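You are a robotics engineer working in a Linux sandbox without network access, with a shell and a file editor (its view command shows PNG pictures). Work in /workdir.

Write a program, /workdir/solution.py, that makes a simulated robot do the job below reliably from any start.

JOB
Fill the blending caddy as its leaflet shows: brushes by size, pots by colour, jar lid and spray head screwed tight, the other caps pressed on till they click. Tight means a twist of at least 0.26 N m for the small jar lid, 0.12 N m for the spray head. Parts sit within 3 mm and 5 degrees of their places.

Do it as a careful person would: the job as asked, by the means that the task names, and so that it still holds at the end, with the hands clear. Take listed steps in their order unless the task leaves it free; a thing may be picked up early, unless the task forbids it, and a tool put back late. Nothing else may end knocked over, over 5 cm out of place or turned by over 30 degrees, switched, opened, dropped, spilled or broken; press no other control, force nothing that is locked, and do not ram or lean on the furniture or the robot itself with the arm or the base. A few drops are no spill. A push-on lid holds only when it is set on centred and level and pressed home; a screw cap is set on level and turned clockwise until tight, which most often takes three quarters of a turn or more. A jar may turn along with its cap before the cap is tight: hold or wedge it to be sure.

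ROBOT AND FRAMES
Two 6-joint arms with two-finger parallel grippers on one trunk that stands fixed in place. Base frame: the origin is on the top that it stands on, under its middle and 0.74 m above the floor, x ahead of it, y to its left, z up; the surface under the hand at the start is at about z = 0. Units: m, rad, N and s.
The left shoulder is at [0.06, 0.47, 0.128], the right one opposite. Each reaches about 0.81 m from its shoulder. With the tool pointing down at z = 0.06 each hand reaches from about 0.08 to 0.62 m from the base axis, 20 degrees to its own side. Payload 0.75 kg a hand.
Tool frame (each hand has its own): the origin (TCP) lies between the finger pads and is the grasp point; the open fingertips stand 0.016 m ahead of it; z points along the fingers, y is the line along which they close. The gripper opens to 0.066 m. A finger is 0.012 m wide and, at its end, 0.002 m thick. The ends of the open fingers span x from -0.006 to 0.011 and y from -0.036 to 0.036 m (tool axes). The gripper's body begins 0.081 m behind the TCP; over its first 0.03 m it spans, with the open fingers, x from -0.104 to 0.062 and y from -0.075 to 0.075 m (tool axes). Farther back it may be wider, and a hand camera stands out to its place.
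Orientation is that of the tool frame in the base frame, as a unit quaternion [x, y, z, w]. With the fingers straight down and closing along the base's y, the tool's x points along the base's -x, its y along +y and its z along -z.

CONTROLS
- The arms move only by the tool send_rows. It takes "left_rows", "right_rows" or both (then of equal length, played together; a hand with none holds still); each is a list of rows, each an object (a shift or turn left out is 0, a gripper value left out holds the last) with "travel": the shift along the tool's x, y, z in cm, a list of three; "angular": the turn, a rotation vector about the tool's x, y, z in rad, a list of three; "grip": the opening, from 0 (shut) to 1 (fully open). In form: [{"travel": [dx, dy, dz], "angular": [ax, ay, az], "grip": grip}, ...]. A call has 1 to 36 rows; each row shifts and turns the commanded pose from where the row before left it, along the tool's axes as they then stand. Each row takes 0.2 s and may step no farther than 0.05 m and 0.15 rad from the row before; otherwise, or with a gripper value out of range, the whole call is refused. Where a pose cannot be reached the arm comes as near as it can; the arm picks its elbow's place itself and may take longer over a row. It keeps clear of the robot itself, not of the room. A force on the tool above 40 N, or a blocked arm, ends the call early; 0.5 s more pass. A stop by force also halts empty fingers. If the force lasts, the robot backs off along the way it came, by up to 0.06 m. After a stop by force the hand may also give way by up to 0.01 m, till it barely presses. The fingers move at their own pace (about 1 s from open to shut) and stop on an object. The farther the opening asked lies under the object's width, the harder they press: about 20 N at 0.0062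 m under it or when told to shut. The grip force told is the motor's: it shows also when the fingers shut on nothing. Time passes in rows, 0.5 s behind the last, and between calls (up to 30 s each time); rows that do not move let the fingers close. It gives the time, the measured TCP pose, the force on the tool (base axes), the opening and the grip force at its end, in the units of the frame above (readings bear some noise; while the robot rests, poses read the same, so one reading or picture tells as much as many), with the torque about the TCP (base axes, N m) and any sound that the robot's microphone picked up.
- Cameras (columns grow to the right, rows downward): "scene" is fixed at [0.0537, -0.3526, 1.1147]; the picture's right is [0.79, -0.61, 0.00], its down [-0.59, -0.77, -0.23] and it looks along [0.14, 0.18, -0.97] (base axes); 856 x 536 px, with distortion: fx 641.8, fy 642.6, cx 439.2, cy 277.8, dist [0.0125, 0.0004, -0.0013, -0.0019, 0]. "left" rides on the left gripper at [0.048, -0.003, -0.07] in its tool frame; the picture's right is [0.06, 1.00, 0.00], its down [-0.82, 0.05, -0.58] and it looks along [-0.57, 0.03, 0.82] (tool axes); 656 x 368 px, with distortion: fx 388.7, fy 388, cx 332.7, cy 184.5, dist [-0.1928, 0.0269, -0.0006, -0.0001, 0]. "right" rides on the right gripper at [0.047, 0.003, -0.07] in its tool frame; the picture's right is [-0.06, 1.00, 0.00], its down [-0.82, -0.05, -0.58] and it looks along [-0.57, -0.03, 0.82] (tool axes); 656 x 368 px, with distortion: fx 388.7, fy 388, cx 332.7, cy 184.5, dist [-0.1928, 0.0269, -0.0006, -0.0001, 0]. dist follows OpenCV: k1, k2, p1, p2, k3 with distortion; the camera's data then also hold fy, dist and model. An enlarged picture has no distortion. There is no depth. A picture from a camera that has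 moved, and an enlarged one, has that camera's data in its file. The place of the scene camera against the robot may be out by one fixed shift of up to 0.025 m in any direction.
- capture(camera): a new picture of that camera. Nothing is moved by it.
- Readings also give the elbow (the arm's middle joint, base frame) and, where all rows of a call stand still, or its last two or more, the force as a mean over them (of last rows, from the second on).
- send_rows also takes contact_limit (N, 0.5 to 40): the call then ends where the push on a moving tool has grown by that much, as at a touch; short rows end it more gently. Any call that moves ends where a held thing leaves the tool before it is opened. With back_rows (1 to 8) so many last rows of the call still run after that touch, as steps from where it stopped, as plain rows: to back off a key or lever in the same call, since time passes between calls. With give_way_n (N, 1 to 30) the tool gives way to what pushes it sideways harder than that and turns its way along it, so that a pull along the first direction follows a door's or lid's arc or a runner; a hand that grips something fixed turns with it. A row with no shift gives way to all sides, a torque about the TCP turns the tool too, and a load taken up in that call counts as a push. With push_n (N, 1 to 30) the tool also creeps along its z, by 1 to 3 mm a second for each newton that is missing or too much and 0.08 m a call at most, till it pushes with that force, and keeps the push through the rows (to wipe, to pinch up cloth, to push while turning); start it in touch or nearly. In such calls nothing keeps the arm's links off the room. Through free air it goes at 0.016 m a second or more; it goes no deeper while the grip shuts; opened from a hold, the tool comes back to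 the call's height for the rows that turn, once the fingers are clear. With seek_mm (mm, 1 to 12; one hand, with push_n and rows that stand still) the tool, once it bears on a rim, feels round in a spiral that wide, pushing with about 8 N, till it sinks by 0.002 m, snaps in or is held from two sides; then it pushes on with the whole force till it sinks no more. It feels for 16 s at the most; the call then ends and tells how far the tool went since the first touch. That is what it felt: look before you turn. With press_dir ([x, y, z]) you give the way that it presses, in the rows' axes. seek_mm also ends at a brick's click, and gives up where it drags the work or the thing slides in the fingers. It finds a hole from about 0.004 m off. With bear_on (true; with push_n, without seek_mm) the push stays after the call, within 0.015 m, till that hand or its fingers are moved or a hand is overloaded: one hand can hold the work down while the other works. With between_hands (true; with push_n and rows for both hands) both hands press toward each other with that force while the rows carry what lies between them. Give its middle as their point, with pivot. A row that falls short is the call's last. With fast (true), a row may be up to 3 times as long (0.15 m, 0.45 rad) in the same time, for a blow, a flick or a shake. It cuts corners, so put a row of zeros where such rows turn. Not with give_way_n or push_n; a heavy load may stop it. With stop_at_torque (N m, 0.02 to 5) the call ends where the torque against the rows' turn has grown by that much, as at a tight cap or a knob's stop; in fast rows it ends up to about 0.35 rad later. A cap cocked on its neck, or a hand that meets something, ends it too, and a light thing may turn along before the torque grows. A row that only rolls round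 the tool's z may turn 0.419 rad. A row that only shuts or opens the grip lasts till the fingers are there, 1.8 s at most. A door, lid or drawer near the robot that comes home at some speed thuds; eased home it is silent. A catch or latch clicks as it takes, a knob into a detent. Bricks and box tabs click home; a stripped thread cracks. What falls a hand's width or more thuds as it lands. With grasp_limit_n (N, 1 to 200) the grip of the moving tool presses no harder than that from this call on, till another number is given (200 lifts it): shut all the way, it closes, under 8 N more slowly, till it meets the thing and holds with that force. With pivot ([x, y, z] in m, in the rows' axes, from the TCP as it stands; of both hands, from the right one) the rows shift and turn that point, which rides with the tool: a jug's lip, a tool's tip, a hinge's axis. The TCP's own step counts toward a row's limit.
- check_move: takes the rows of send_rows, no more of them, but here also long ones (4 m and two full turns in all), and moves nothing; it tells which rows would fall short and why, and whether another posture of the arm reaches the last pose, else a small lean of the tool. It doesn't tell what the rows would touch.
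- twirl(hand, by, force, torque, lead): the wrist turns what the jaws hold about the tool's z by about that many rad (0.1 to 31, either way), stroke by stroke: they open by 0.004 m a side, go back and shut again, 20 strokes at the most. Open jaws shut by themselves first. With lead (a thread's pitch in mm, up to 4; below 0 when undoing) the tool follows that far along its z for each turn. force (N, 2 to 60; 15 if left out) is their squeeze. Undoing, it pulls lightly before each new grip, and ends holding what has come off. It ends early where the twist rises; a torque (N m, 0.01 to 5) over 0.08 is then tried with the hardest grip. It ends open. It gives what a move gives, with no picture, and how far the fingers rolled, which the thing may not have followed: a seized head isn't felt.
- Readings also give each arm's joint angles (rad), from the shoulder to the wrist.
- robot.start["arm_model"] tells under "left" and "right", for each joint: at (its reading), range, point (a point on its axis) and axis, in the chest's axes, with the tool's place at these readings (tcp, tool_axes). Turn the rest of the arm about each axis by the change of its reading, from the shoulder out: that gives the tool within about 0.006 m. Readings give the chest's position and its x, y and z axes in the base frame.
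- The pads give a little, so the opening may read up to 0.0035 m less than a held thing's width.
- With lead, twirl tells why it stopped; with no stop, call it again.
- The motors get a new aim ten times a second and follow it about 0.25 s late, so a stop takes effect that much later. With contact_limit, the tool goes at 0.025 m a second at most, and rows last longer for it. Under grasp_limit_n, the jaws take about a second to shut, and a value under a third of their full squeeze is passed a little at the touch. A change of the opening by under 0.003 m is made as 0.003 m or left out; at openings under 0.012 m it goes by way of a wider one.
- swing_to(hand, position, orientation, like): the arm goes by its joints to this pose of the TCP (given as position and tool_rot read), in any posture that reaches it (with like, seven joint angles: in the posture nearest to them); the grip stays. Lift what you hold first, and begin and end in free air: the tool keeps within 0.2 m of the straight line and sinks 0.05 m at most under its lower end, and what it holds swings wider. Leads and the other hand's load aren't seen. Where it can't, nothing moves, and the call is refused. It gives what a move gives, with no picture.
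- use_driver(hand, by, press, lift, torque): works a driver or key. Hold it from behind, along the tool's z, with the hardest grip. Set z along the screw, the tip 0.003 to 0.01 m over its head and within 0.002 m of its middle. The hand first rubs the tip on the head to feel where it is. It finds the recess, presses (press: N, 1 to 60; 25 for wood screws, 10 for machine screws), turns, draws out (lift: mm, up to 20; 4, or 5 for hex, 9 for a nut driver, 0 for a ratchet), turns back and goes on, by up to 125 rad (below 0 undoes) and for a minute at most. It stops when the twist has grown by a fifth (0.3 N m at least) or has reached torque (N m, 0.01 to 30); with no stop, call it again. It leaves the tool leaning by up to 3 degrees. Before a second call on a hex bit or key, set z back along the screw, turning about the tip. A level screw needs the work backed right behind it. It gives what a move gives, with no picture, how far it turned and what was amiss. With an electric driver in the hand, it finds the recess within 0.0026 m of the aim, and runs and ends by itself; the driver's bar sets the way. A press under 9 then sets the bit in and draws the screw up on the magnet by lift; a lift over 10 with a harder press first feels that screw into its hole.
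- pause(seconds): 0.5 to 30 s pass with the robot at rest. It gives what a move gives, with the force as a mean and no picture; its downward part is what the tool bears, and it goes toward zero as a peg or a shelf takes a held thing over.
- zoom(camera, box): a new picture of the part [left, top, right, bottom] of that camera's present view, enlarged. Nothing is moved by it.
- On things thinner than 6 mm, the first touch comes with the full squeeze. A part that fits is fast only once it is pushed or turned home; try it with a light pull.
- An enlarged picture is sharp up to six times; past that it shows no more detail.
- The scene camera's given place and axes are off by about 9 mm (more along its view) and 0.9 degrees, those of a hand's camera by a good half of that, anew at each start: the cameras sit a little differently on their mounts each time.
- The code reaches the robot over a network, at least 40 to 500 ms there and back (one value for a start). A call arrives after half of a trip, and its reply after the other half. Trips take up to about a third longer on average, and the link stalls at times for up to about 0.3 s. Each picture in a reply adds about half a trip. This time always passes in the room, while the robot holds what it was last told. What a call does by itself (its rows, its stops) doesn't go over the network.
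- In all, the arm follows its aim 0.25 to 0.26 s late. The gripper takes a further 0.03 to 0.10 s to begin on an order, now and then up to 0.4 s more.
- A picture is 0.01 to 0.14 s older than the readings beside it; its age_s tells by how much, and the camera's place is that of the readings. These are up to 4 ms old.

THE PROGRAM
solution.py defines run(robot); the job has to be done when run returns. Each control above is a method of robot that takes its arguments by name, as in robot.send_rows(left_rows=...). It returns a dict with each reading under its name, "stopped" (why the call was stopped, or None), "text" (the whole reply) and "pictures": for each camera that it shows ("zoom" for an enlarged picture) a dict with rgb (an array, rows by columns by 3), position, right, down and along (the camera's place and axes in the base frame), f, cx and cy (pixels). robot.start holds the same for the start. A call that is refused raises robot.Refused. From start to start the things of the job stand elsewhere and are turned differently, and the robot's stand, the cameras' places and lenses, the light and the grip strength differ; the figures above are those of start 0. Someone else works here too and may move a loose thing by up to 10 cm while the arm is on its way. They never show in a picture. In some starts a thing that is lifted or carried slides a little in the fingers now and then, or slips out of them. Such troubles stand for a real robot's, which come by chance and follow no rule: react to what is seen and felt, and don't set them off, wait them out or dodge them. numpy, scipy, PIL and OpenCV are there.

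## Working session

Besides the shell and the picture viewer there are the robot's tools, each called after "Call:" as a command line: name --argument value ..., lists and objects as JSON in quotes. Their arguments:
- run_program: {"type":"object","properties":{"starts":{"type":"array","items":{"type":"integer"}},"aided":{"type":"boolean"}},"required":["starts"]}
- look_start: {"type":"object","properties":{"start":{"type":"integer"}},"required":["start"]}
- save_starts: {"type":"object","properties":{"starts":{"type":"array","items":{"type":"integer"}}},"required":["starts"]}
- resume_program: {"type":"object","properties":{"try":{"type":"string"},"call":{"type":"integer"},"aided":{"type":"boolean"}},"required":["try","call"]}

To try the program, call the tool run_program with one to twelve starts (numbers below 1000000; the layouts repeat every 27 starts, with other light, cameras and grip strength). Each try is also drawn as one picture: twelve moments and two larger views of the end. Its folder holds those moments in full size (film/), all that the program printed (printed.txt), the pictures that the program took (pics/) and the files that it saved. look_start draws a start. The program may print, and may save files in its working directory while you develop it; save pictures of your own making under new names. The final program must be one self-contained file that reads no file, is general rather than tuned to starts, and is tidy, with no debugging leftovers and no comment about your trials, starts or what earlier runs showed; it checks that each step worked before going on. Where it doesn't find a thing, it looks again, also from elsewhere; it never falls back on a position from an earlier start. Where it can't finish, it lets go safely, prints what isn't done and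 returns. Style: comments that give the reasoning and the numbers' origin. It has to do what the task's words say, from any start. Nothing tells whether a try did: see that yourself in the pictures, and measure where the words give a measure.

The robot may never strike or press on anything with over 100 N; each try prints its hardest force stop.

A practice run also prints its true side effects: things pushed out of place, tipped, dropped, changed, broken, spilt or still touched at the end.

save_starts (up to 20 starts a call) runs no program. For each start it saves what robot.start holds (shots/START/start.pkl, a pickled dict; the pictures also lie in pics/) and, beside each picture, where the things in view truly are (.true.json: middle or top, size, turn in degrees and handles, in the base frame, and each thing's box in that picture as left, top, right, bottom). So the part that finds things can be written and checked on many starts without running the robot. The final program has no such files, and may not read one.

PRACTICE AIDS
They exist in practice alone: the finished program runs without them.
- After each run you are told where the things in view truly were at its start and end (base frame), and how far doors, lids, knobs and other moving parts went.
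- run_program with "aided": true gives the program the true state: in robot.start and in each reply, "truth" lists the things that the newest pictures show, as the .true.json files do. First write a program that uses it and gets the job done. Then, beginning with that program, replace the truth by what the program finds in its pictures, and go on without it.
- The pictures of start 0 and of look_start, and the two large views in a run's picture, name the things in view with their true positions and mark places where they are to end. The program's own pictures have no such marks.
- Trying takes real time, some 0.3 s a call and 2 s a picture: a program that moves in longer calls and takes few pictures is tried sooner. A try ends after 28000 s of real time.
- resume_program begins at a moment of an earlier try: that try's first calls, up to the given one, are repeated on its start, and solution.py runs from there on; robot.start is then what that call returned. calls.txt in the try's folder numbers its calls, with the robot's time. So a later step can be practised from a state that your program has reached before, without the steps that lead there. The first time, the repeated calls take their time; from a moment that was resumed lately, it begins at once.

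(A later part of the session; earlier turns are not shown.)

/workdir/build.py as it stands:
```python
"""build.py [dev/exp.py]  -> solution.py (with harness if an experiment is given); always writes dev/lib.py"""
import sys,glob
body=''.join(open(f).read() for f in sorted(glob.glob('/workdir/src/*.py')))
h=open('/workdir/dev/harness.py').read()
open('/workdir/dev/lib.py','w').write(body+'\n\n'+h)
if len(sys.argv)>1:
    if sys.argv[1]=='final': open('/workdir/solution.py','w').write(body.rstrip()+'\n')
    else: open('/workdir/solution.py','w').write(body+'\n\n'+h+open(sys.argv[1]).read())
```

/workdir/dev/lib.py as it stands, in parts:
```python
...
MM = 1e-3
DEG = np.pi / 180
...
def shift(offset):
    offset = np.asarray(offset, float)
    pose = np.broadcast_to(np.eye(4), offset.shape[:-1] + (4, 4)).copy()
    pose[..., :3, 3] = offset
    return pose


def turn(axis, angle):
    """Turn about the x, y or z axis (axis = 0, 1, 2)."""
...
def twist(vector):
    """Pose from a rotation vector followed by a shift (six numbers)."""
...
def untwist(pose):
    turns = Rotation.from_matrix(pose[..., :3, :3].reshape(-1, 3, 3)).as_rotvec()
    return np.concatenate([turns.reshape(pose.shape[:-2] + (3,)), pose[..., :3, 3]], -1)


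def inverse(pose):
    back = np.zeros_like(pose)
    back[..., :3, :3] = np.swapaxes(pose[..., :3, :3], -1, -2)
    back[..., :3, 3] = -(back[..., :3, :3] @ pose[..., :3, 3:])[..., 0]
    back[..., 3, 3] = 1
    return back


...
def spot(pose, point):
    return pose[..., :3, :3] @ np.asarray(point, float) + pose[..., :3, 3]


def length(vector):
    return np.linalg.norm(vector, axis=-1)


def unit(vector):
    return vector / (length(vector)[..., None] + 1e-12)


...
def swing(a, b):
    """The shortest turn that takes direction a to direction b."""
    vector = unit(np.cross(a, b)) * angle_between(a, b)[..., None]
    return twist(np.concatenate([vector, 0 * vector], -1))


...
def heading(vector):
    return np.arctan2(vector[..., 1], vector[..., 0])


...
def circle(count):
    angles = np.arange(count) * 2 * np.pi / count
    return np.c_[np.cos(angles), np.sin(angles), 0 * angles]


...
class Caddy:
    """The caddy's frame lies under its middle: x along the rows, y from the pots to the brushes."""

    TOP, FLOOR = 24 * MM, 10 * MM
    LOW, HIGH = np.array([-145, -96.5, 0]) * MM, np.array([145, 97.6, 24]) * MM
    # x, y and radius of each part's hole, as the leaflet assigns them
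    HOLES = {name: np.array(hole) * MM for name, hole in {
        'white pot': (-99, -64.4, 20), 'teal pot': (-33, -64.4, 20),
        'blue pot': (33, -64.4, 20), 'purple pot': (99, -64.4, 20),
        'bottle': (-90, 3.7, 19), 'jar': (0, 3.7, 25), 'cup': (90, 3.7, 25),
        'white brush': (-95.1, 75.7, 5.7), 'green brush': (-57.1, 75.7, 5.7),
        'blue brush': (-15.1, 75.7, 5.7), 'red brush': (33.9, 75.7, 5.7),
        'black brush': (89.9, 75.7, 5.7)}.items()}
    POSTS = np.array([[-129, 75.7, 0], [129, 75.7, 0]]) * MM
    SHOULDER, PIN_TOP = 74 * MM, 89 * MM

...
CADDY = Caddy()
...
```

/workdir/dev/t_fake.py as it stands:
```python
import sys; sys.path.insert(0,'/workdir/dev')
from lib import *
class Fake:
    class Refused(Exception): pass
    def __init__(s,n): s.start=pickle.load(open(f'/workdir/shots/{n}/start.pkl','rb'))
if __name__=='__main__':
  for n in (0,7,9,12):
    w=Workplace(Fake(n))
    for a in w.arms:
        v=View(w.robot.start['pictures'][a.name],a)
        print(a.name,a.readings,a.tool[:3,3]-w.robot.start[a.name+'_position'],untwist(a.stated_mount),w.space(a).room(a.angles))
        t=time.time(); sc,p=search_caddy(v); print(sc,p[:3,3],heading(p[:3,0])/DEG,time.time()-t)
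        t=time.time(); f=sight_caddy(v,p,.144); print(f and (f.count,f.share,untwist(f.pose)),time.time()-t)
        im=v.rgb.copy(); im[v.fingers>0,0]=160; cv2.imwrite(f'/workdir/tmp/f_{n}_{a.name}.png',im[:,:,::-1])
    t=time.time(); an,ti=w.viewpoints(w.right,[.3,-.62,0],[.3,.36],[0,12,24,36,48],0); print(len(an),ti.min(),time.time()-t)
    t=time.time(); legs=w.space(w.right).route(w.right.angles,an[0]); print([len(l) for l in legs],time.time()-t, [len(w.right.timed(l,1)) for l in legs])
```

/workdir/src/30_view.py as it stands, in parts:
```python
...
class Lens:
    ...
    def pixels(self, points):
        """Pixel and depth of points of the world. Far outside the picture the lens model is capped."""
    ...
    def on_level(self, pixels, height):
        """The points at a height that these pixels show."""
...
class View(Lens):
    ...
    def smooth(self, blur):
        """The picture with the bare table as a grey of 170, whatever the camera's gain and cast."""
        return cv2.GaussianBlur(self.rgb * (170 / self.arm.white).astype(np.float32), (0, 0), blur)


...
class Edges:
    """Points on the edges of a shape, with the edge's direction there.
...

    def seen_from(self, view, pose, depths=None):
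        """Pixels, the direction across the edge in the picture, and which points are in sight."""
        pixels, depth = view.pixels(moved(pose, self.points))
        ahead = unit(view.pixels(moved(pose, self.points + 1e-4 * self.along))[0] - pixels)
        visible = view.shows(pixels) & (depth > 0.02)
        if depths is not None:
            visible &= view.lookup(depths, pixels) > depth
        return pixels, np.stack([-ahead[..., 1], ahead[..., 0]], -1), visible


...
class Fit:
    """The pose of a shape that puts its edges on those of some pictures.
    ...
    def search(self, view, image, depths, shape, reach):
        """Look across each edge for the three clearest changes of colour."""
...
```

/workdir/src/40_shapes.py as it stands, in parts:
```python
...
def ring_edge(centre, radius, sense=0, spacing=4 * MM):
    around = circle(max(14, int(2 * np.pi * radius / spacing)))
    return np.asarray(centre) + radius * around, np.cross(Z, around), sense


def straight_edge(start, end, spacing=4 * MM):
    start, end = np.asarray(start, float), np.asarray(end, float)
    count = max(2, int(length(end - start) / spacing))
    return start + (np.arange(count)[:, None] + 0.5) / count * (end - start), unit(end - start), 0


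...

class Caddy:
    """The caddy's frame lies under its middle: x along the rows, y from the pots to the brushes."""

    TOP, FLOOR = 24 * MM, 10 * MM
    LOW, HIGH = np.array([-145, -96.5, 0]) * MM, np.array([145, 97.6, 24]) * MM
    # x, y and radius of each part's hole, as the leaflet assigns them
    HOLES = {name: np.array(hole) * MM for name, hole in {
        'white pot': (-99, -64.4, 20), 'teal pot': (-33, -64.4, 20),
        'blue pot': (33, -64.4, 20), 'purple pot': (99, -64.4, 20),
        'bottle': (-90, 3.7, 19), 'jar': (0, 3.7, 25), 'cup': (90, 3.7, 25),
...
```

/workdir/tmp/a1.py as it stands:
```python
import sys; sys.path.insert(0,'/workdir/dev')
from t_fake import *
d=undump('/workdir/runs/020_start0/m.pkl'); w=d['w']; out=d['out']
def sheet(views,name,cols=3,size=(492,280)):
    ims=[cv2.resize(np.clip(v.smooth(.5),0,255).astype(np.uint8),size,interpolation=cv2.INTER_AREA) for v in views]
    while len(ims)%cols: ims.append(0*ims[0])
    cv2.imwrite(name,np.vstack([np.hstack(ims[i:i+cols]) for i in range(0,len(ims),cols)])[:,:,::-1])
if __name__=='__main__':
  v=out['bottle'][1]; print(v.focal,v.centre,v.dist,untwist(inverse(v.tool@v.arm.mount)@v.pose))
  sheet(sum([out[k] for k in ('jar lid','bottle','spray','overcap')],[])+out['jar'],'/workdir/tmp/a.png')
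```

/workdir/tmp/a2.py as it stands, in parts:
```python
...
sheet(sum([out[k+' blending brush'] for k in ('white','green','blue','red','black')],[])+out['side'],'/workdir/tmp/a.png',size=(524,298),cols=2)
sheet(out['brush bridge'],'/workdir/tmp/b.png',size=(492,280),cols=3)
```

View /workdir/tmp/a.png

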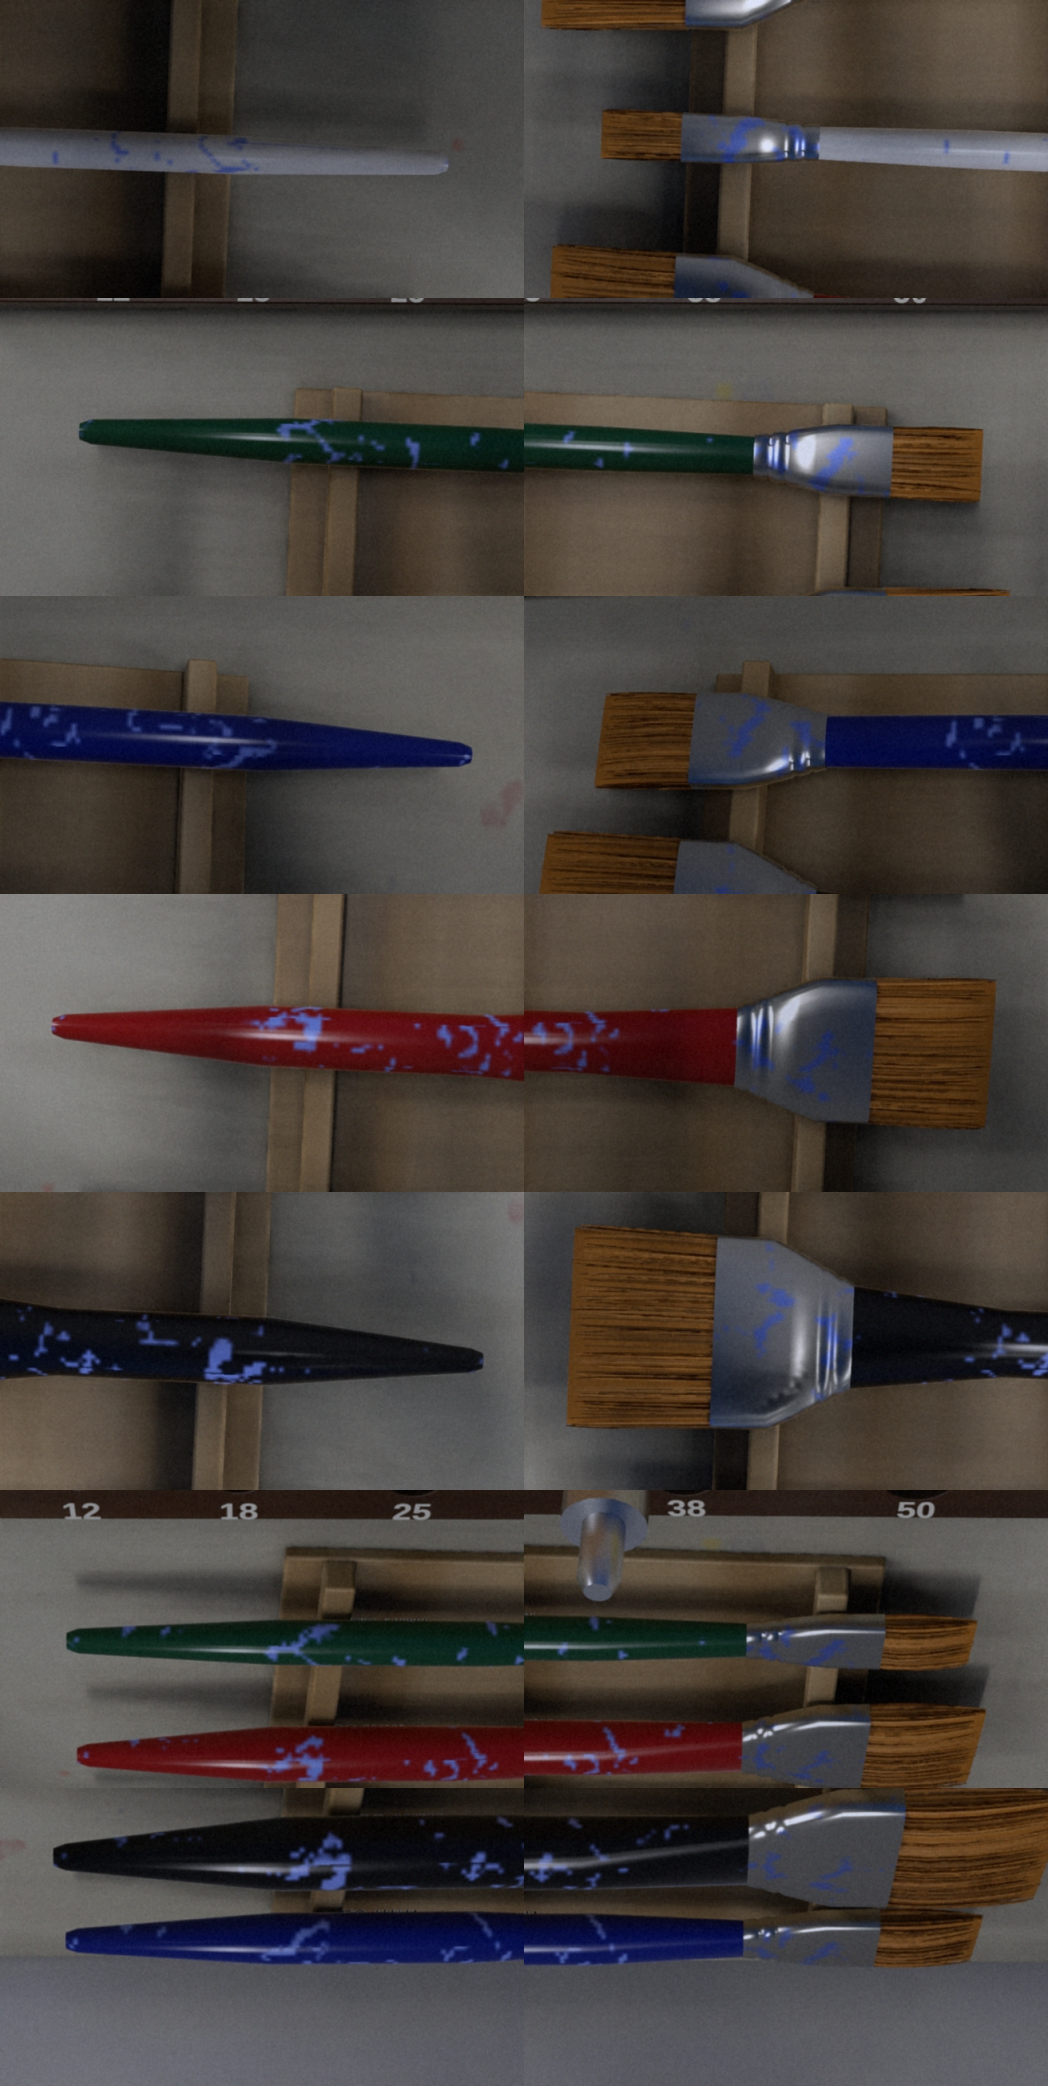

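View /workdir/tmp/b.png

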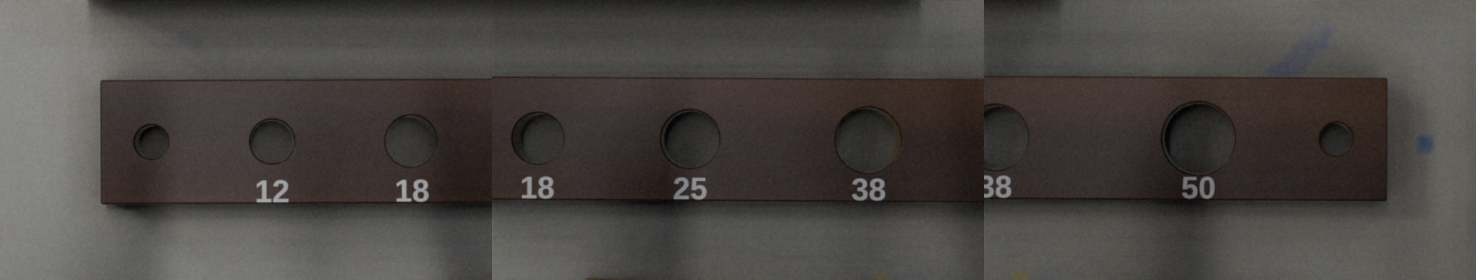

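```bash
cd /workdir && python3 - <<'E'
s=open('src/40_shapes.py').read()
s=s.replace('''class Caddy:
''','''class Turned:
    """A round part along its z: its outline as radius and height, and the rings that show on it."""

    def __init__(self, outline, rings, spacing=2):
        self.outline, self.rings = np.array(outline) * MM, np.array(rings) * MM
        self.spacing = spacing * MM
        self.radius, self.bottom, self.top = self.outline[:, 0].max(), self.outline[0, 1], self.outline[-1, 1]

    def radius_at(self, z):
        return np.interp(z, self.outline[:, 1], self.outline[:, 0], left=-1, right=-1)

    def hides(self, points, eye):
        """Whether the body lies between points and the eye."""
        rays = points[:, None] + np.geomspace(MM, 0.08, 24)[:, None] * unit(eye - points)[:, None]
        return np.any((length(rays[..., :2]) < self.radius_at(rays[..., 2]) - 0.15 * MM)
                      & (rays[..., 2] > self.bottom) & (rays[..., 2] < self.top), 1)

    def pieces(self, eye):
        pieces = [ring_edge(z * Z, radius, 0, self.spacing) for radius, z in self.rings]
        for (r0, z0), (r1, z1) in zip(self.outline, self.outline[1:]):
            # A cone's outline runs where its surface is edge-on to the eye.
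            cosine = (r0 + (r1 - r0) / (z1 - z0 + 1e-9) * (eye[2] - z0)) / length(eye[:2])
            if z1 - z0 > 2 * MM and abs(cosine) < 0.97:
                for side in (-1, 1):
                    out = turn(2, heading(eye) + side * np.arccos(cosine))[:3, 0]
                    pieces.append(straight_edge(r0 * out + z0 * Z, r1 * out + z1 * Z, self.spacing))
        return pieces

    def edges(self, eye):
        edges = Edges(self.pieces(eye))
        return edges.only(~self.hides(edges.points, eye))


class Caddy:
''')
open('src/40_shapes.py','w').write(s)
s=open('src/30_view.py').read()
s=s.replace('''    def seen_from(self''','''    def only(self, keep):
        self.points, self.along = self.points[keep], self.along[keep]
        self.sense, self.group = self.sense[keep], self.group[keep]
        return self

    def seen_from(self''')
open('src/30_view.py','w').write(s)
E
python3 build.py
cat > tmp/meas.py <<'E'
from a1 import *
def overlay(v,shape,pose,im=None,col=(0,255,0),gain=1.3,scale=1):
    if im is None: im=cv2.resize(np.clip(v.smooth(.5)*gain,0,255).astype(np.uint8),None,fx=scale,fy=scale)
    e=shape.edges(spot(inverse(pose),v.eye)); px,_,vis=e.seen_from(v,pose)
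    for p in px[vis]: cv2.circle(im,tuple(np.rint(((p+.5)*scale-.5)*8).astype(int)),7,col,-1,cv2.LINE_AA,3)
    return im
def side(v,pose,half=.032,zr=(-.005,.08),step=1e-4):
    """picture redrawn in (signed radius of tangent cylinder, height) coordinates"""
    eye=spot(inverse(pose),v.eye); r=np.arange(-half,half,step); z=np.arange(zr[1],zr[0],-step)
    ang=heading(eye)+np.sign(r)*np.arccos(abs(r)/length(eye[:2]))
    P=np.stack(np.broadcast_arrays(abs(r)*np.cos(ang),abs(r)*np.sin(ang),z[:,None]),-1)
    px=v.pixels(P@pose[:3,:3].T+pose[:3,3])[0]
    im=np.clip(cv2.remap(v.smooth(.7),px.astype(np.float32),None,cv2.INTER_LINEAR)*1.4,0,255).astype(np.uint8)
    return im
def tune(views,make,params,pose,spread,rounds=4,reach=(12,8,5,3,3,3),per_view=3e-4):
    """fit shape parameters (mm) + pose; each view may shift a little"""
    params=np.array(params,float); n=len(params); V=len(views); shifts=np.zeros((V,3))
    for R in reach:
        rows=[]
        shape=make(params)
        for k,v in enumerate(views):
            P=shift(shifts[k])@pose; eye=spot(inverse(P),v.eye)
            e=Edges(shape.pieces(eye)); keep=~shape.hides(e.points,eye); px,ac,vis=e.seen_from(v,P); keep&=vis
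            class S: edges=staticmethod(lambda eye:Edges(shape.pieces(eye)).only(keep))
            f=Fit.__new__(Fit); f.pose=P
            sl,off,st,g=f.search(v,v.smooth(1.0),None,S,R)
            J=np.zeros((len(sl),n))
            for i in range(n):
                p=params.copy(); p[i]+=1e-4; e2=Edges(make(p).pieces(eye))
                if len(e2.points)!=len(e.points): p[i]-=2e-4; e2=Edges(make(p).pieces(eye))
                J[:,i]=np.sum((e2.seen_from(v,P)[0]-px)*ac,1)[keep]/(p[i]-params[i])
            Sv=np.zeros((len(sl),3*V)); Sv[:,3*k:3*k+3]=sl[:,3:]@P[:3,:3].T
            rows.append((np.c_[sl,J,Sv],off,st))
        A,off,st=(np.concatenate(x) for x in zip(*rows))
        prior=np.diag(1/np.r_[np.maximum(spread,1e-6),[1.0]*n,[per_view]*(3*V)]**2); drift=np.r_[np.zeros(6+n),shifts.ravel()]
        x=np.zeros(A.shape[1])
        for width in np.geomspace(R,max(R/4,1),6):
            m=off-(A@x)[:,None]; merit=np.tanh(st/.08)/(1+(m/width)**2)**2; pick=np.arange(len(m)),merit.argmax(1); wt=merit[pick]
            x=np.linalg.solve(A.T@(A*wt[:,None])+prior,A.T@(wt*off[pick])-prior@drift)
        pose=pose@twist(x[:6]); params+=x[6:6+n]; shifts+=x[6+n:].reshape(V,3)
    return params,pose,shifts
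def show(items,name,cols=3,size=(492,280)):
    ims=[cv2.resize(i,size,interpolation=cv2.INTER_AREA) for i in items]
    while len(ims)%cols: ims.append(0*ims[0])
    cv2.imwrite(name,np.vstack([np.hstack(ims[i:i+cols]) for i in range(0,len(ims),cols)])[:,:,::-1])
E
cat > tmp/m1.py <<'E'
from meas import *
th=d['things']; ims=[]; up=[0,0,0,.01,.01,0]
def job(name,use,make,p0,pose=None,spread=up,**kw):
    vs=[out[name][i] for i in use]
    pose=shift(th[name][0]*[1,1,0]) if pose is None else pose
    pose=Fit(vs,make(p0),pose,np.array(spread),(25,15,10,6)).pose
    p,pose,sh=tune(vs,make,p0,pose,np.array(spread),**kw)
    print(name,p.round(2),untwist(pose),(sh*1e3).round(1).tolist())
    ims.extend(overlay(v,make(p),shift(s)@pose) for v,s in zip(vs,sh))
    return pose
job('jar lid',[0,1],lambda p:Turned([(p[0],0),(p[0],p[1]-.5)],[(p[0],0),(p[2],p[1])]),[23.5,14,23])
job('teal lid',[0,1],lambda p:Turned([(p[0],0),(p[0],p[1]-.5)],[(p[0],0),(p[2],p[1])]),[21.5,12,21])
job('teal pot',[0,1],lambda p:Turned([(p[0],0),(p[0],p[1])],[(p[0],0),(p[0],p[1]),(p[2],p[1]),(p[0],p[3]),(p[0],p[4])]),[19,44,17.7,10,33])
job('bottle',[0,1,2],lambda p:Turned([(p[0],0),(p[0],p[1]),(p[2],p[3]),(p[2],p[4])],[(p[0],0),(p[0],p[1]),(p[2],p[4]),(p[5],p[4])]),[18,53,10,62,74,9])
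job('cup',[0,1,2],lambda p:Turned([(p[0],0),(p[1],p[2])],[(p[0],0),(p[1],p[2]),(p[3],p[2])]),[24,28,66,26.7])
job('jar',[0,1],lambda p:Turned([(p[0],0),(p[0],p[1]),(p[2],p[3]),(p[2],p[4])],[(p[0],0),(p[2],p[4]),(p[0],p[5]),(p[0],p[6])]),[24,47,21,51,62,20,40])
show(ims,'/workdir/tmp/a.png')
E
cd tmp; python3 m1.py
```

```text
jar lid [23.6  12.5  23.68] [ 0.     -0.      0.      0.4599  0.1319 -0.    ] [[0.6, -0.4, -0.3], [-0.6, 0.4, -0.5]]
teal lid [21.39 11.1  21.34] [-0.     -0.      0.      0.3556  0.0229 -0.    ] [[0.4, -0.5, -0.1], [-0.4, 0.5, -0.3]]
teal pot [19.   43.51 17.64 11.4  32.21] [-0.      0.     -0.      0.2073  0.106   0.    ] [[0.2, 0.3, -0.1], [-0.2, -0.3, -0.1]]
bottle [17.95 48.03  9.13 59.39 72.13  9.16] [0.     0.     0.     0.4575 0.0552 0.    ] [[0.1, -0.7, -0.0], [-0.4, 0.2, 0.4], [0.3, 0.5, 0.3]]
cup [23.58 27.87 65.65 26.19] [-0.     -0.     -0.      0.4758 -0.2557 -0.    ] [[0.0, -0.9, 0.1], [0.0, 0.2, -0.3], [-0.1, 0.7, -0.7]]
jar [24.05 43.5  19.66 49.43 61.32 18.2  40.25] [ 0.      0.      0.      0.4044  0.2055 -0.    ] [[0.2, -0.1, 0.0], [-0.2, 0.1, -0.1]]
```

View /workdir/tmp/a.png

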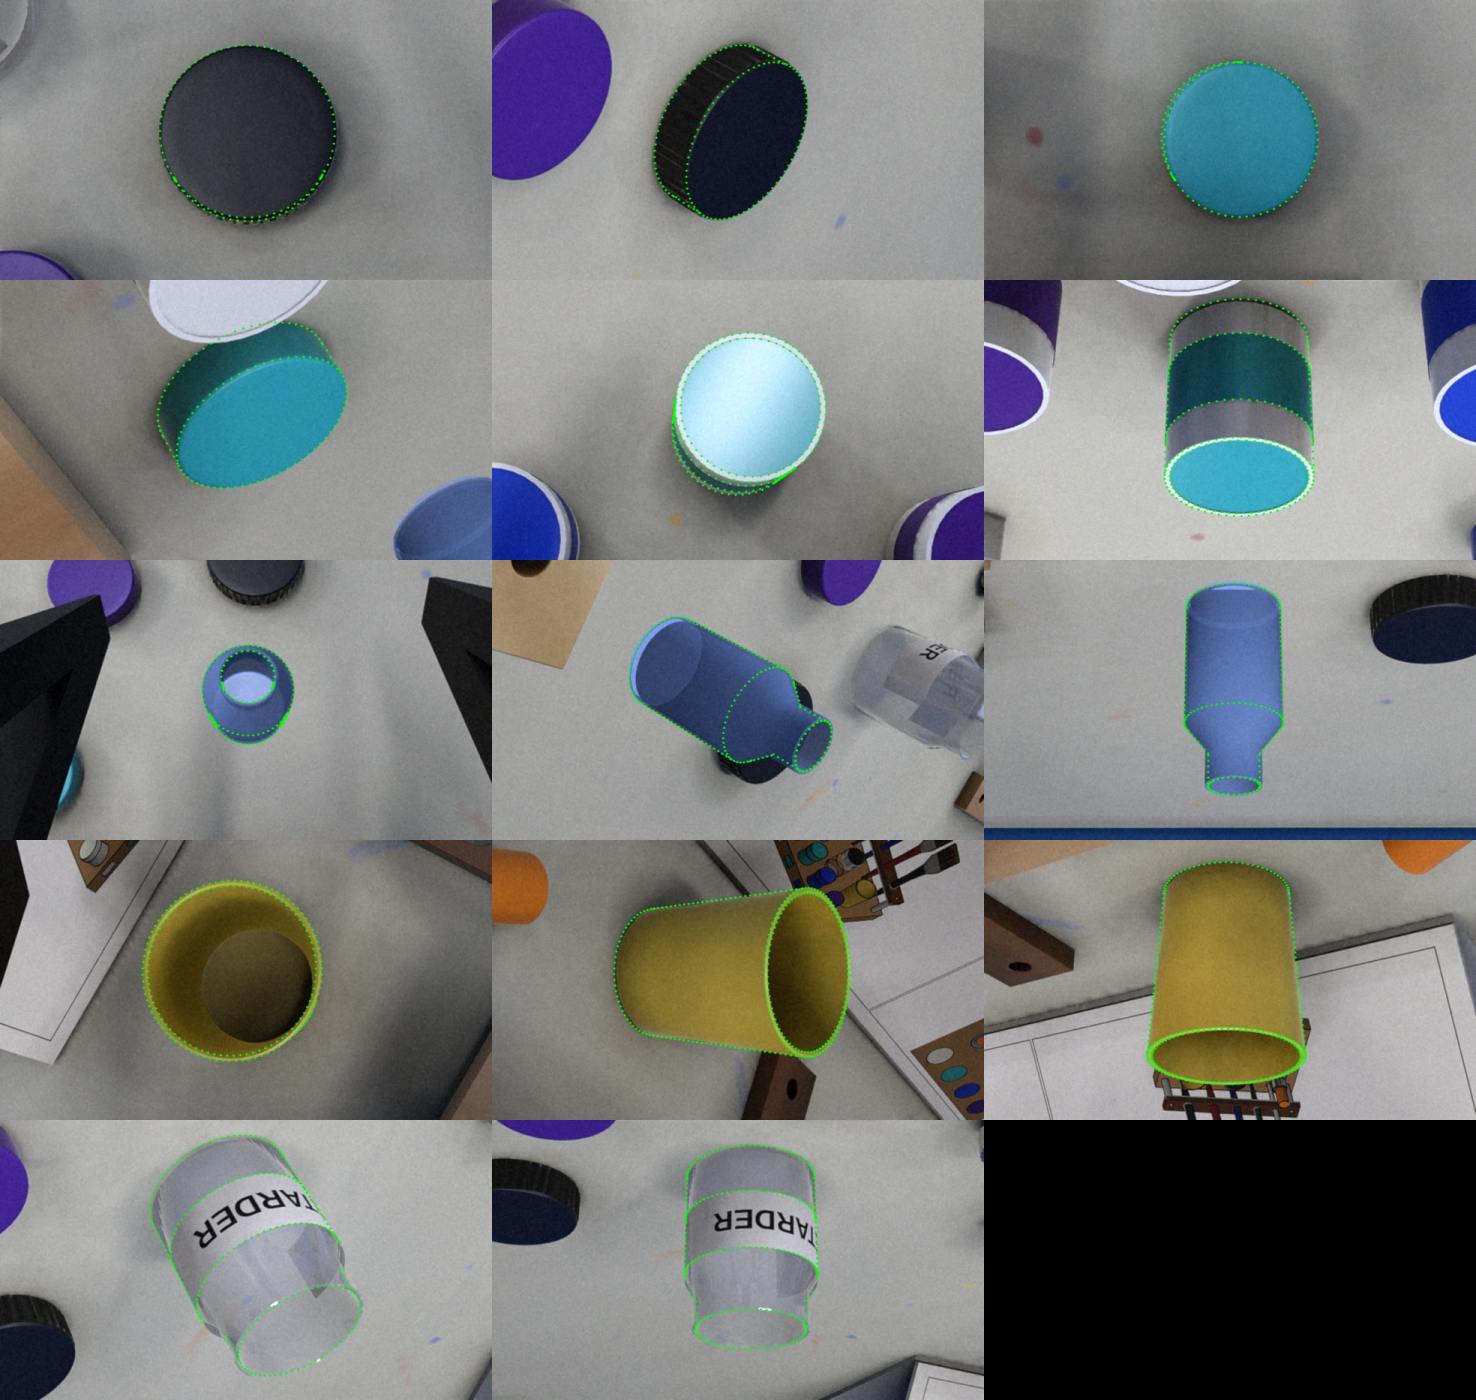

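```bash
cd /workdir && cat > tmp/m2.py <<'E'
from meas import *
th=d['things']; ims=[]; up=[0,0,0,.01,.01,0]
def job(name,use,make,p0,pose=None,spread=up,**kw):
    vs=[out[name][i] for i in use]
    pose=shift(th[name][0]*[1,1,0]) if pose is None else pose
    pose=Fit(vs,make(p0),pose,np.array(spread),(25,15,10,6)).pose
    p,pose,sh=tune(vs,make,p0,pose,np.array(spread),**kw)
    print(name,p.round(2),pose[:3,3],pose[:3,2],(sh*1e3).round(1).tolist())
    ims.extend(overlay(v,make(p),shift(s)@pose) for v,s in zip(vs,sh))
    return [shift(s)@pose for s in sh]
def gridded(im,half,zr,step=1e-4):
    for r in range(-int(half*200)*5,int(half*1000)+1,5):
        x=int((r*1e-3+half)/step); im[::4,min(x,im.shape[1]-1)]=(255,255,0) if r%10==0 else (0,255,255)
    for z in range(int(np.ceil(zr[0]*200))*5,int(zr[1]*1000),5):
        y=int((zr[1]-z*1e-3)/step); im[min(y,im.shape[0]-1),::4]=(255,255,0) if z%10==0 else (0,255,255)
        if z%10==0: cv2.putText(im,str(z),(2,y-2),0,.5,(255,0,0),1)
    return im
v=out['spray'][0]; a,b=v.on_level(np.array([[252,140],[130,117]])/.75,.036); b[2]-=.004
P=shift(a)@swing(Z,b-a)
mk=lambda p:Turned([(p[0],p[1]),(p[0],0),(p[2],0),(p[2],p[3]),(p[4],p[3]),(p[4],p[5]),(p[6],p[5]),(p[6],p[7])],[(p[2],0),(p[2],p[3]),(p[4],p[5]),(p[6]-.5,p[7]),(p[8],0)],1.5)
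Ps=job('spray',[0,1,2],mk,[1.6,-42,12.5,18,7.5,26,6.5,39,10.5],P,[.2,.2,0,.005,.005,.005])
v=out['overcap'][0]; a,b=v.on_level(np.array([[216,205],[294,70]])/.75,.0095)
Po=job('overcap',[0,1,2],lambda p:Turned([(p[0],0),(p[0],p[1])],[(p[0],0),(p[0],p[1])],1.5),[9.5,27],shift(a)@swing(Z,b-a),[.1,.1,0,.005,.005,.005])
show(ims,'/workdir/tmp/a.png')
S=[gridded(side(out['spray'][0],Ps[0],.016,(-.048,.044)),.016,(-.048,.044)),
   gridded(side(out['bottle'][2],shift([.4578,.0557,0.0003]),.02,(-.005,.087)),.02,(-.005,.087)),
   gridded(side(out['jar'][1],shift([.4042,.2056,0]),.026,(-.005,.087)),.026,(-.005,.087)),
   gridded(side(out['post'][2],w.caddy@shift(CADDY.POSTS[0]),.012,(0.005,.097)),.012,(0.005,.097))]
cv2.imwrite('/workdir/tmp/b.png',np.hstack([s[:915] for s in S])[:,:,::-1])
E
cd tmp; python3 m2.py
```

```text
spray [  1.88 -42.    13.67  19.71   8.61  26.11   7.55  40.29  10.51] [ 0.3674 -0.1266  0.0428] [-0.9293 -0.2892 -0.2298] [[0.6, 0.0, -0.3], [-0.0, -0.2, -0.1], [-0.5, 0.1, 0.3]]
overcap [10.98 31.49] [ 0.4428 -0.15    0.0094] [ 0.5058 -0.8625  0.0131] [[-0.0, -0.4, -0.1], [0.2, -0.1, 0.4], [-0.2, 0.5, -0.3]]
```

View /workdir/tmp/a.png

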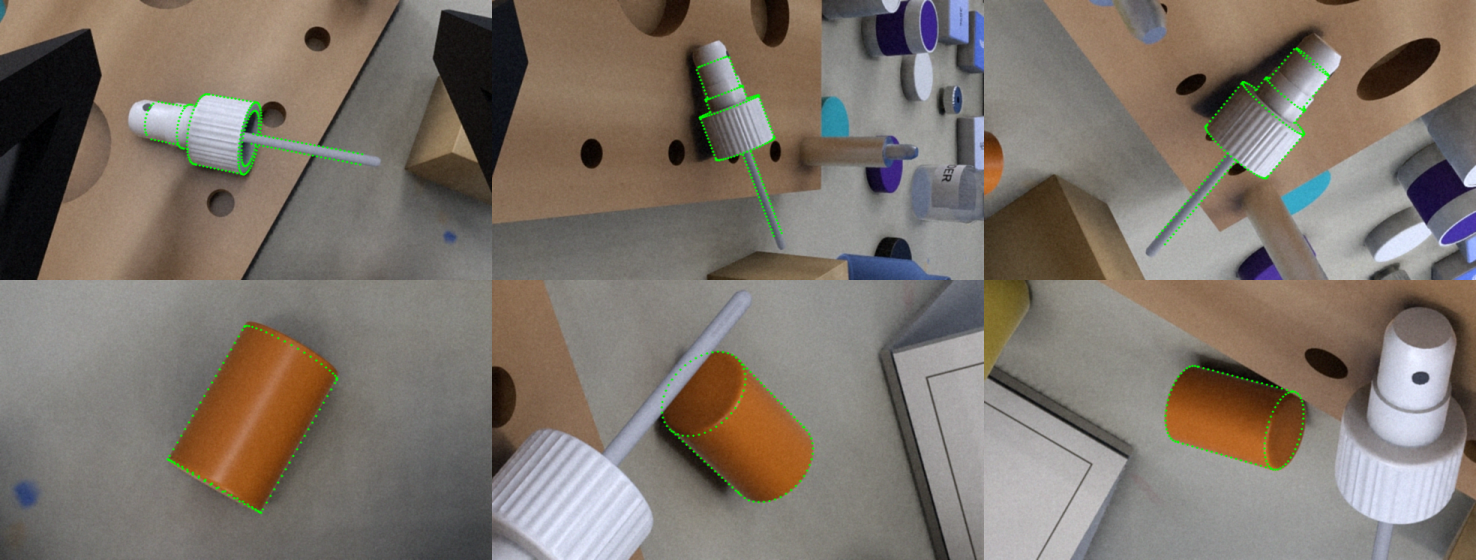

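View /workdir/tmp/b.png

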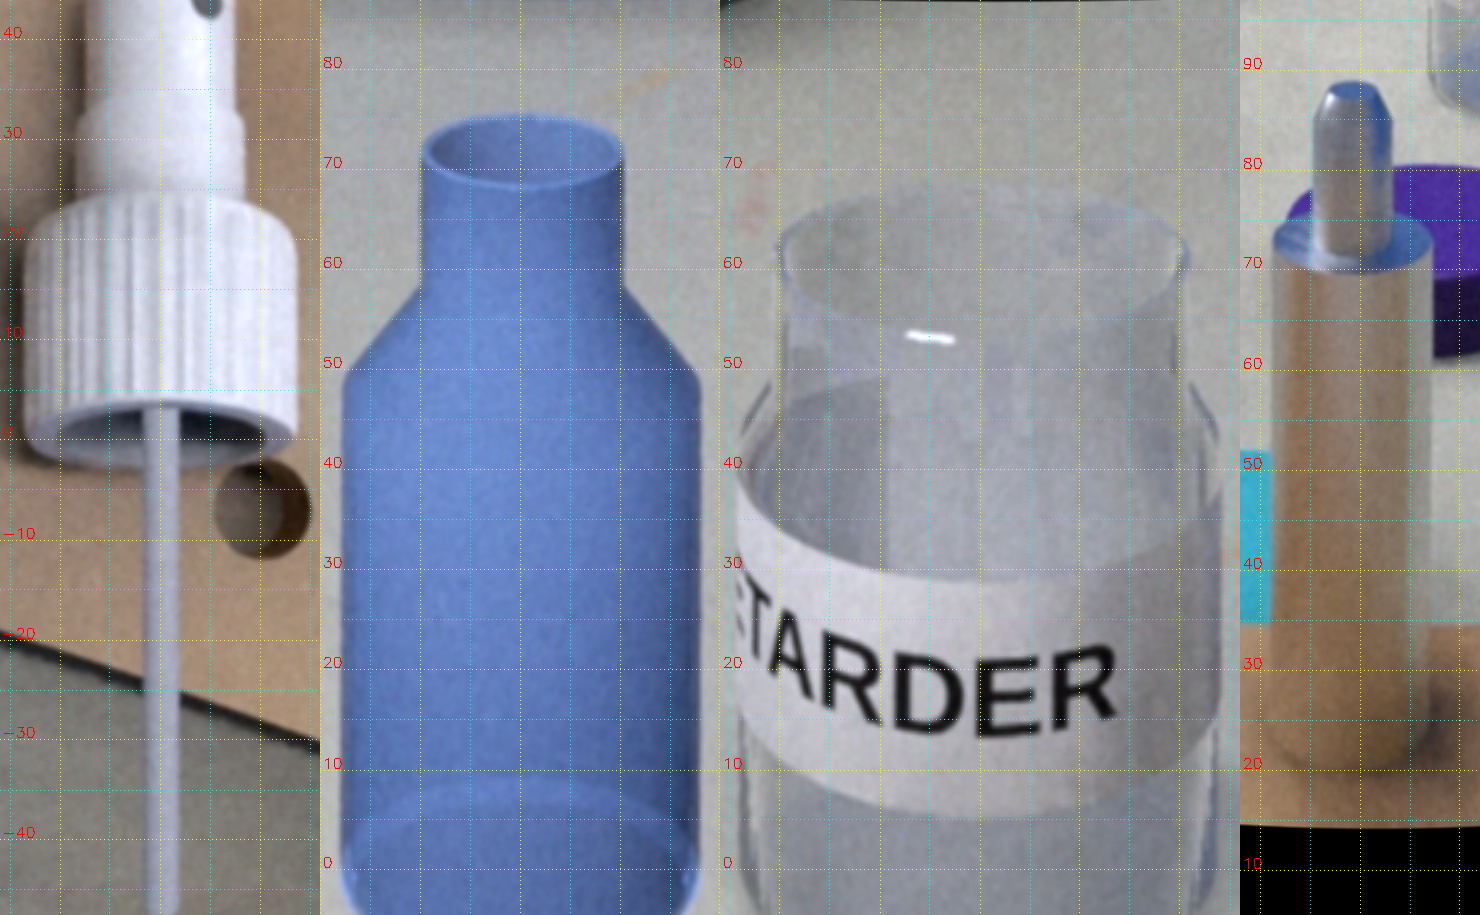

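```bash
cd /workdir && cat > tmp/m3.py <<'E'
from meas import *
th=d['things']; ims=[]; up=[0,0,0,.01,.01,.005]
def job(name,use,make,p0,pose=None,spread=up,**kw):
    vs=[out[name][i] for i in use]
    pose=shift(th[name][0]*[1,1,0]) if pose is None else pose
    pose=Fit(vs,make(p0),pose,np.array(spread),(25,15,10,6)).pose
    p,pose,sh=tune(vs,make,p0,pose,np.array(spread),**kw)
    print(name,p.round(2),pose[:3,3],pose[:3,2],(sh*1e3).round(1).tolist())
    ims.extend(overlay(v,make(p),shift(s)@pose) for v,s in zip(vs,sh))
    return [shift(s)@pose for s in sh]
job('jar lid',[0,1],lambda p:Turned([(p[0],0),(p[0],p[1]-.5)],[(p[0],0),(p[2],p[1])]),[23.5,13,23])
job('teal lid',[0,1],lambda p:Turned([(p[0],0),(p[0],p[1]-.5)],[(p[0],0),(p[2],p[1])]),[21.5,12,21])
job('teal pot',[0,1],lambda p:Turned([(p[0],0),(p[0],p[1])],[(p[0],0),(p[0],p[1]),(p[2],p[1]),(p[0],p[3]),(p[0],p[4])]),[19,44,17.7,11,33])
job('white pot',[0,1,2],lambda p:Turned([(p[0],0),(p[0],p[1])],[(p[0],0),(p[0],p[1])]),[19,44])
job('cup',[0,1,2],lambda p:Turned([(p[0],0),(p[1],p[2])],[(p[0],0),(p[1],p[2]),(p[3],p[2])]),[24,28,66,26.7])
job('bottle',[0,1,2],lambda p:Turned([(p[0],0),(p[0],p[1]),(p[2],p[3]),(p[2],p[4])],[(p[0],0),(p[2],p[4])]),[18,48.5,10.1,58,72])
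ims.clear()
v=out['spray'][0]; a,b=v.on_level(np.array([[252,140],[130,117]])/.75,.036); b[2]-=.004
P=shift([ 0.3674,-0.1266,0.0428])@swing(Z,np.array([-0.9293,-0.2892,-0.2298]))
mk=lambda p:Turned([(p[0],p[1]),(p[0],0),(p[2],0),(p[2],p[3]),(p[4],p[3]),(p[4],p[5]),(p[6],p[5]),(p[6],p[7])],[(p[0],p[1]),(p[2],0),(p[2],p[3]),(p[4],p[5]),(p[6]-.5,p[7]),(p[8],0)],1.5)
Ps=job('spray',[0,1,2],mk,[1.7,-48,13.7,19.7,8.6,30,7.5,46,10.5],P,[.2,.2,0,.005,.005,.005])
# bridge
T={t['name']:t for t in d['truth']}
for t in d['truth']: print(t['name'],t['size'],t['foot_top_z'],t['tilt'])
class B:
    def __init__(s,p): s.p=np.array(p)*MM
    def hides(s,pts,eye): return np.zeros(len(pts),bool)
    def pieces(s,eye):
        p=s.p; c=np.array([[-p[0],-p[1],.01],[p[0],-p[1],.01],[p[0],p[1],.01],[-p[0],p[1],.01]])
        return [straight_edge(a,b) for a,b in zip(c,np.roll(c,1,0))]+[ring_edge([p[2+2*i],0,.01],p[3+2*i],0,1.5e-3) for i in range(7)]
    def edges(s,eye): return Edges(s.pieces(eye))
job('brush bridge',[0,1,2],B,[142,17,-129,5,-95,6.5,-57,7.4,-15,8.4,34,9.3,90,10.3,129,5],shift([.344,-.353,0]),[0,0,.05,.005,.005,.003],per_view=1e-4)
show(ims,'/workdir/tmp/a.png')
E
cd tmp; python3 m3.py
```

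```text
jar lid [23.53 12.77 23.82] [ 0.4609  0.1321 -0.0021] [-0. -0.  1.] [[-0.0, -0.3, -0.2], [0.0, 0.3, 0.2]]
teal lid [21.46 11.14 21.42] [ 0.3561  0.0229 -0.0011] [-0. -0.  1.] [[0.1, -0.6, -0.1], [-0.1, 0.6, 0.1]]
teal pot [19.02 43.56 17.66 11.42 32.24] [ 0.2073  0.1062 -0.0003] [ 0. -0.  1.] [[0.3, 0.2, -0.0], [-0.3, -0.2, 0.0]]
white pot [19.06 43.6 ] [ 0.2629  0.0344 -0.0008] [ 0. -0.  1.] [[0.3, -0.2, -0.1], [-0.1, 0.5, 0.1], [-0.2, -0.3, 0.1]]
cup [22.79 27.99 66.6  26.28] [ 0.4763 -0.2561 -0.0018] [-0. -0.  1.] [[-0.3, -0.5, 0.1], [-0.1, -0.1, 0.1], [0.4, 0.6, -0.2]]
bottle [17.94 47.98 10.17 57.91 71.63] [0.4574 0.0551 0.0006] [ 0. -0.  1.] [[0.2, -0.5, 0.1], [-0.2, -0.0, 0.1], [0.1, 0.5, -0.1]]
spray [  1.88 -47.8   13.69  19.7    8.57  30.98   7.52  47.82  10.53] [ 0.3674 -0.1266  0.0428] [-0.9292 -0.2893 -0.23  ] [[0.6, 0.1, -0.4], [-0.1, -0.2, -0.0], [-0.6, 0.1, 0.4]]
blending caddy [0.29, 0.194, 0.089] [0.0, 0.089] 0
white paint pot [0.038, 0.038, 0.044] [0.0, 0.044] 0
teal paint pot [0.038, 0.038, 0.044] [0.0, 0.044] 0
blue paint pot [0.038, 0.038, 0.044] [0.0, 0.044] 0
purple paint pot [0.038, 0.038, 0.044] [0.0, 0.044] 0
small mist bottle [0.036, 0.036, 0.074] [0.0, 0.074] 0
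small retarder jar [0.048, 0.048, 0.062] [0.0, 0.062] 0
rinse cup [0.056, 0.056, 0.066] [0.0, 0.066] 0
brush bridge [0.284, 0.034, 0.01] [0.0, 0.01] 0
white blending brush [0.013, 0.01, 0.207] [0.012, 0.025] 91
green blending brush [0.019, 0.012, 0.21] [0.011, 0.027] 91
blue blending brush [0.026, 0.014, 0.213] [0.01, 0.03] 92
red blending brush [0.04, 0.015, 0.219] [0.009, 0.032] 92
black blending brush [0.052, 0.017, 0.224] [0.009, 0.034] 92
white pot lid [0.043, 0.043, 0.012] [0.0, 0.012] 0
teal pot lid [0.043, 0.043, 0.012] [0.0, 0.012] 0
brush bridge [ 142.15   16.76 -128.08    4.76  -95.3     6.17  -57.03    7.19  -15.04    8.16   34.21    9.18   90.07   10.16  128.31    4.76] [ 0.3449 -0.3527 -0.0015] [0. 0. 1.] [[0.0, -0.2, 0.0], [-0.0, -0.1, 0.0], [0.0, 0.2, -0.0]]
```

View /workdir/tmp/a.png

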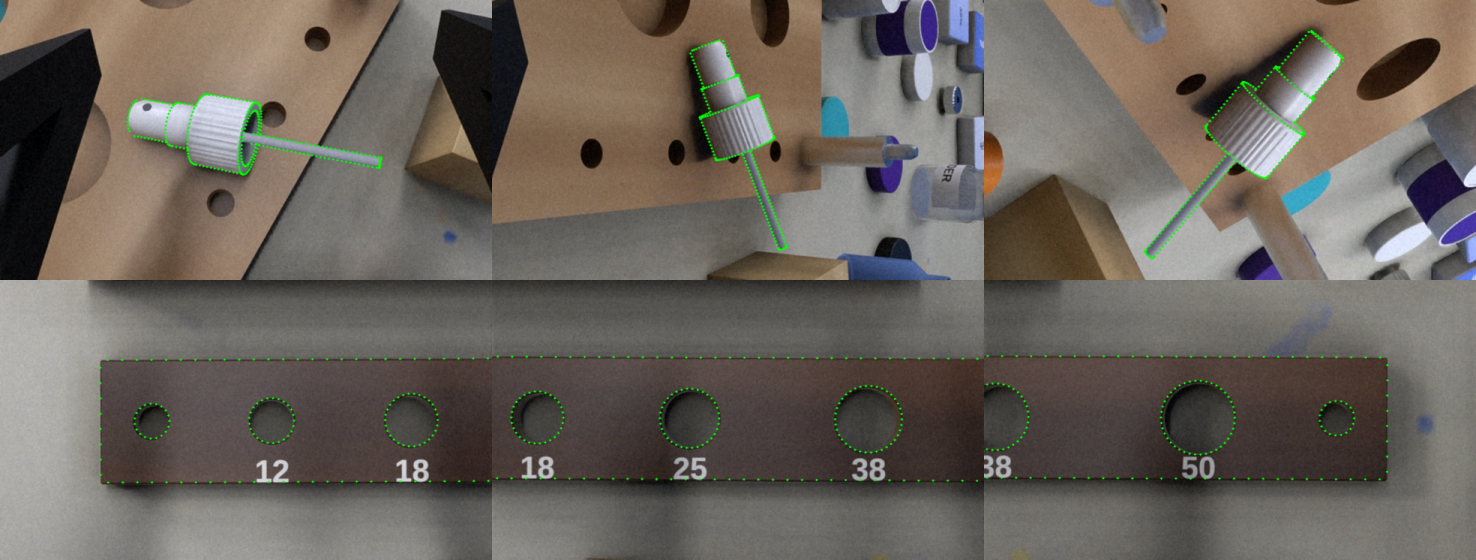

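```bash
cd /workdir && cat > tmp/m4.py <<'E'
from meas import *
T={t['name']:t for t in d['truth']}
rows=[]
for c in 'white green blue red black'.split():
    t=T[c+' blending brush']; L=t['size'][2]; yaw=(t['yaw']-90)*DEG; tilt=(t['tilt']-90)*DEG
    P=shift(np.array(t['centre'])+[-.0002,.0022,-.0015])@turn(2,yaw)@turn(1,-tilt)@shift([-L/2,0,0])
    step=1/6000; s=np.arange(-.008,.235,step); h=max(t['size'][0]/2+.004,.012); y=np.arange(h,-h,-step)
    Q=np.stack(np.broadcast_arrays(s,y[:,None],0*s),-1)@P[:3,:3].T+P[:3,3]
    im=np.zeros(Q.shape,np.float32)
    for k,v in enumerate(out[c+' blending brush']):
        px=v.pixels(Q)[0]; m=(s<.105) if k==0 else (s>=.105)
        I=cv2.remap(v.smooth(.7),px.astype(np.float32),None,cv2.INTER_LINEAR); im[:,m]=I[:,m]
    im=(np.clip(im/170,0,1)**.6*255).astype(np.uint8)
    for z in range(0,235,10):
        x=int((z*1e-3+.008)/step); im[::3,x]=(255,255,0); cv2.putText(im,str(z),(x+2,12),0,.4,(255,0,0),1)
    for r in range(-25,26,5):
        if abs(r*1e-3)<h: im[int((h-r*1e-3)/step),::4]=(0,255,255)
    rows.append(im)
cv2.imwrite('/workdir/tmp/a.png',np.vstack(rows)[:,:,::-1])
E
cd tmp; python3 m4.py
```

```text
(no output)
```

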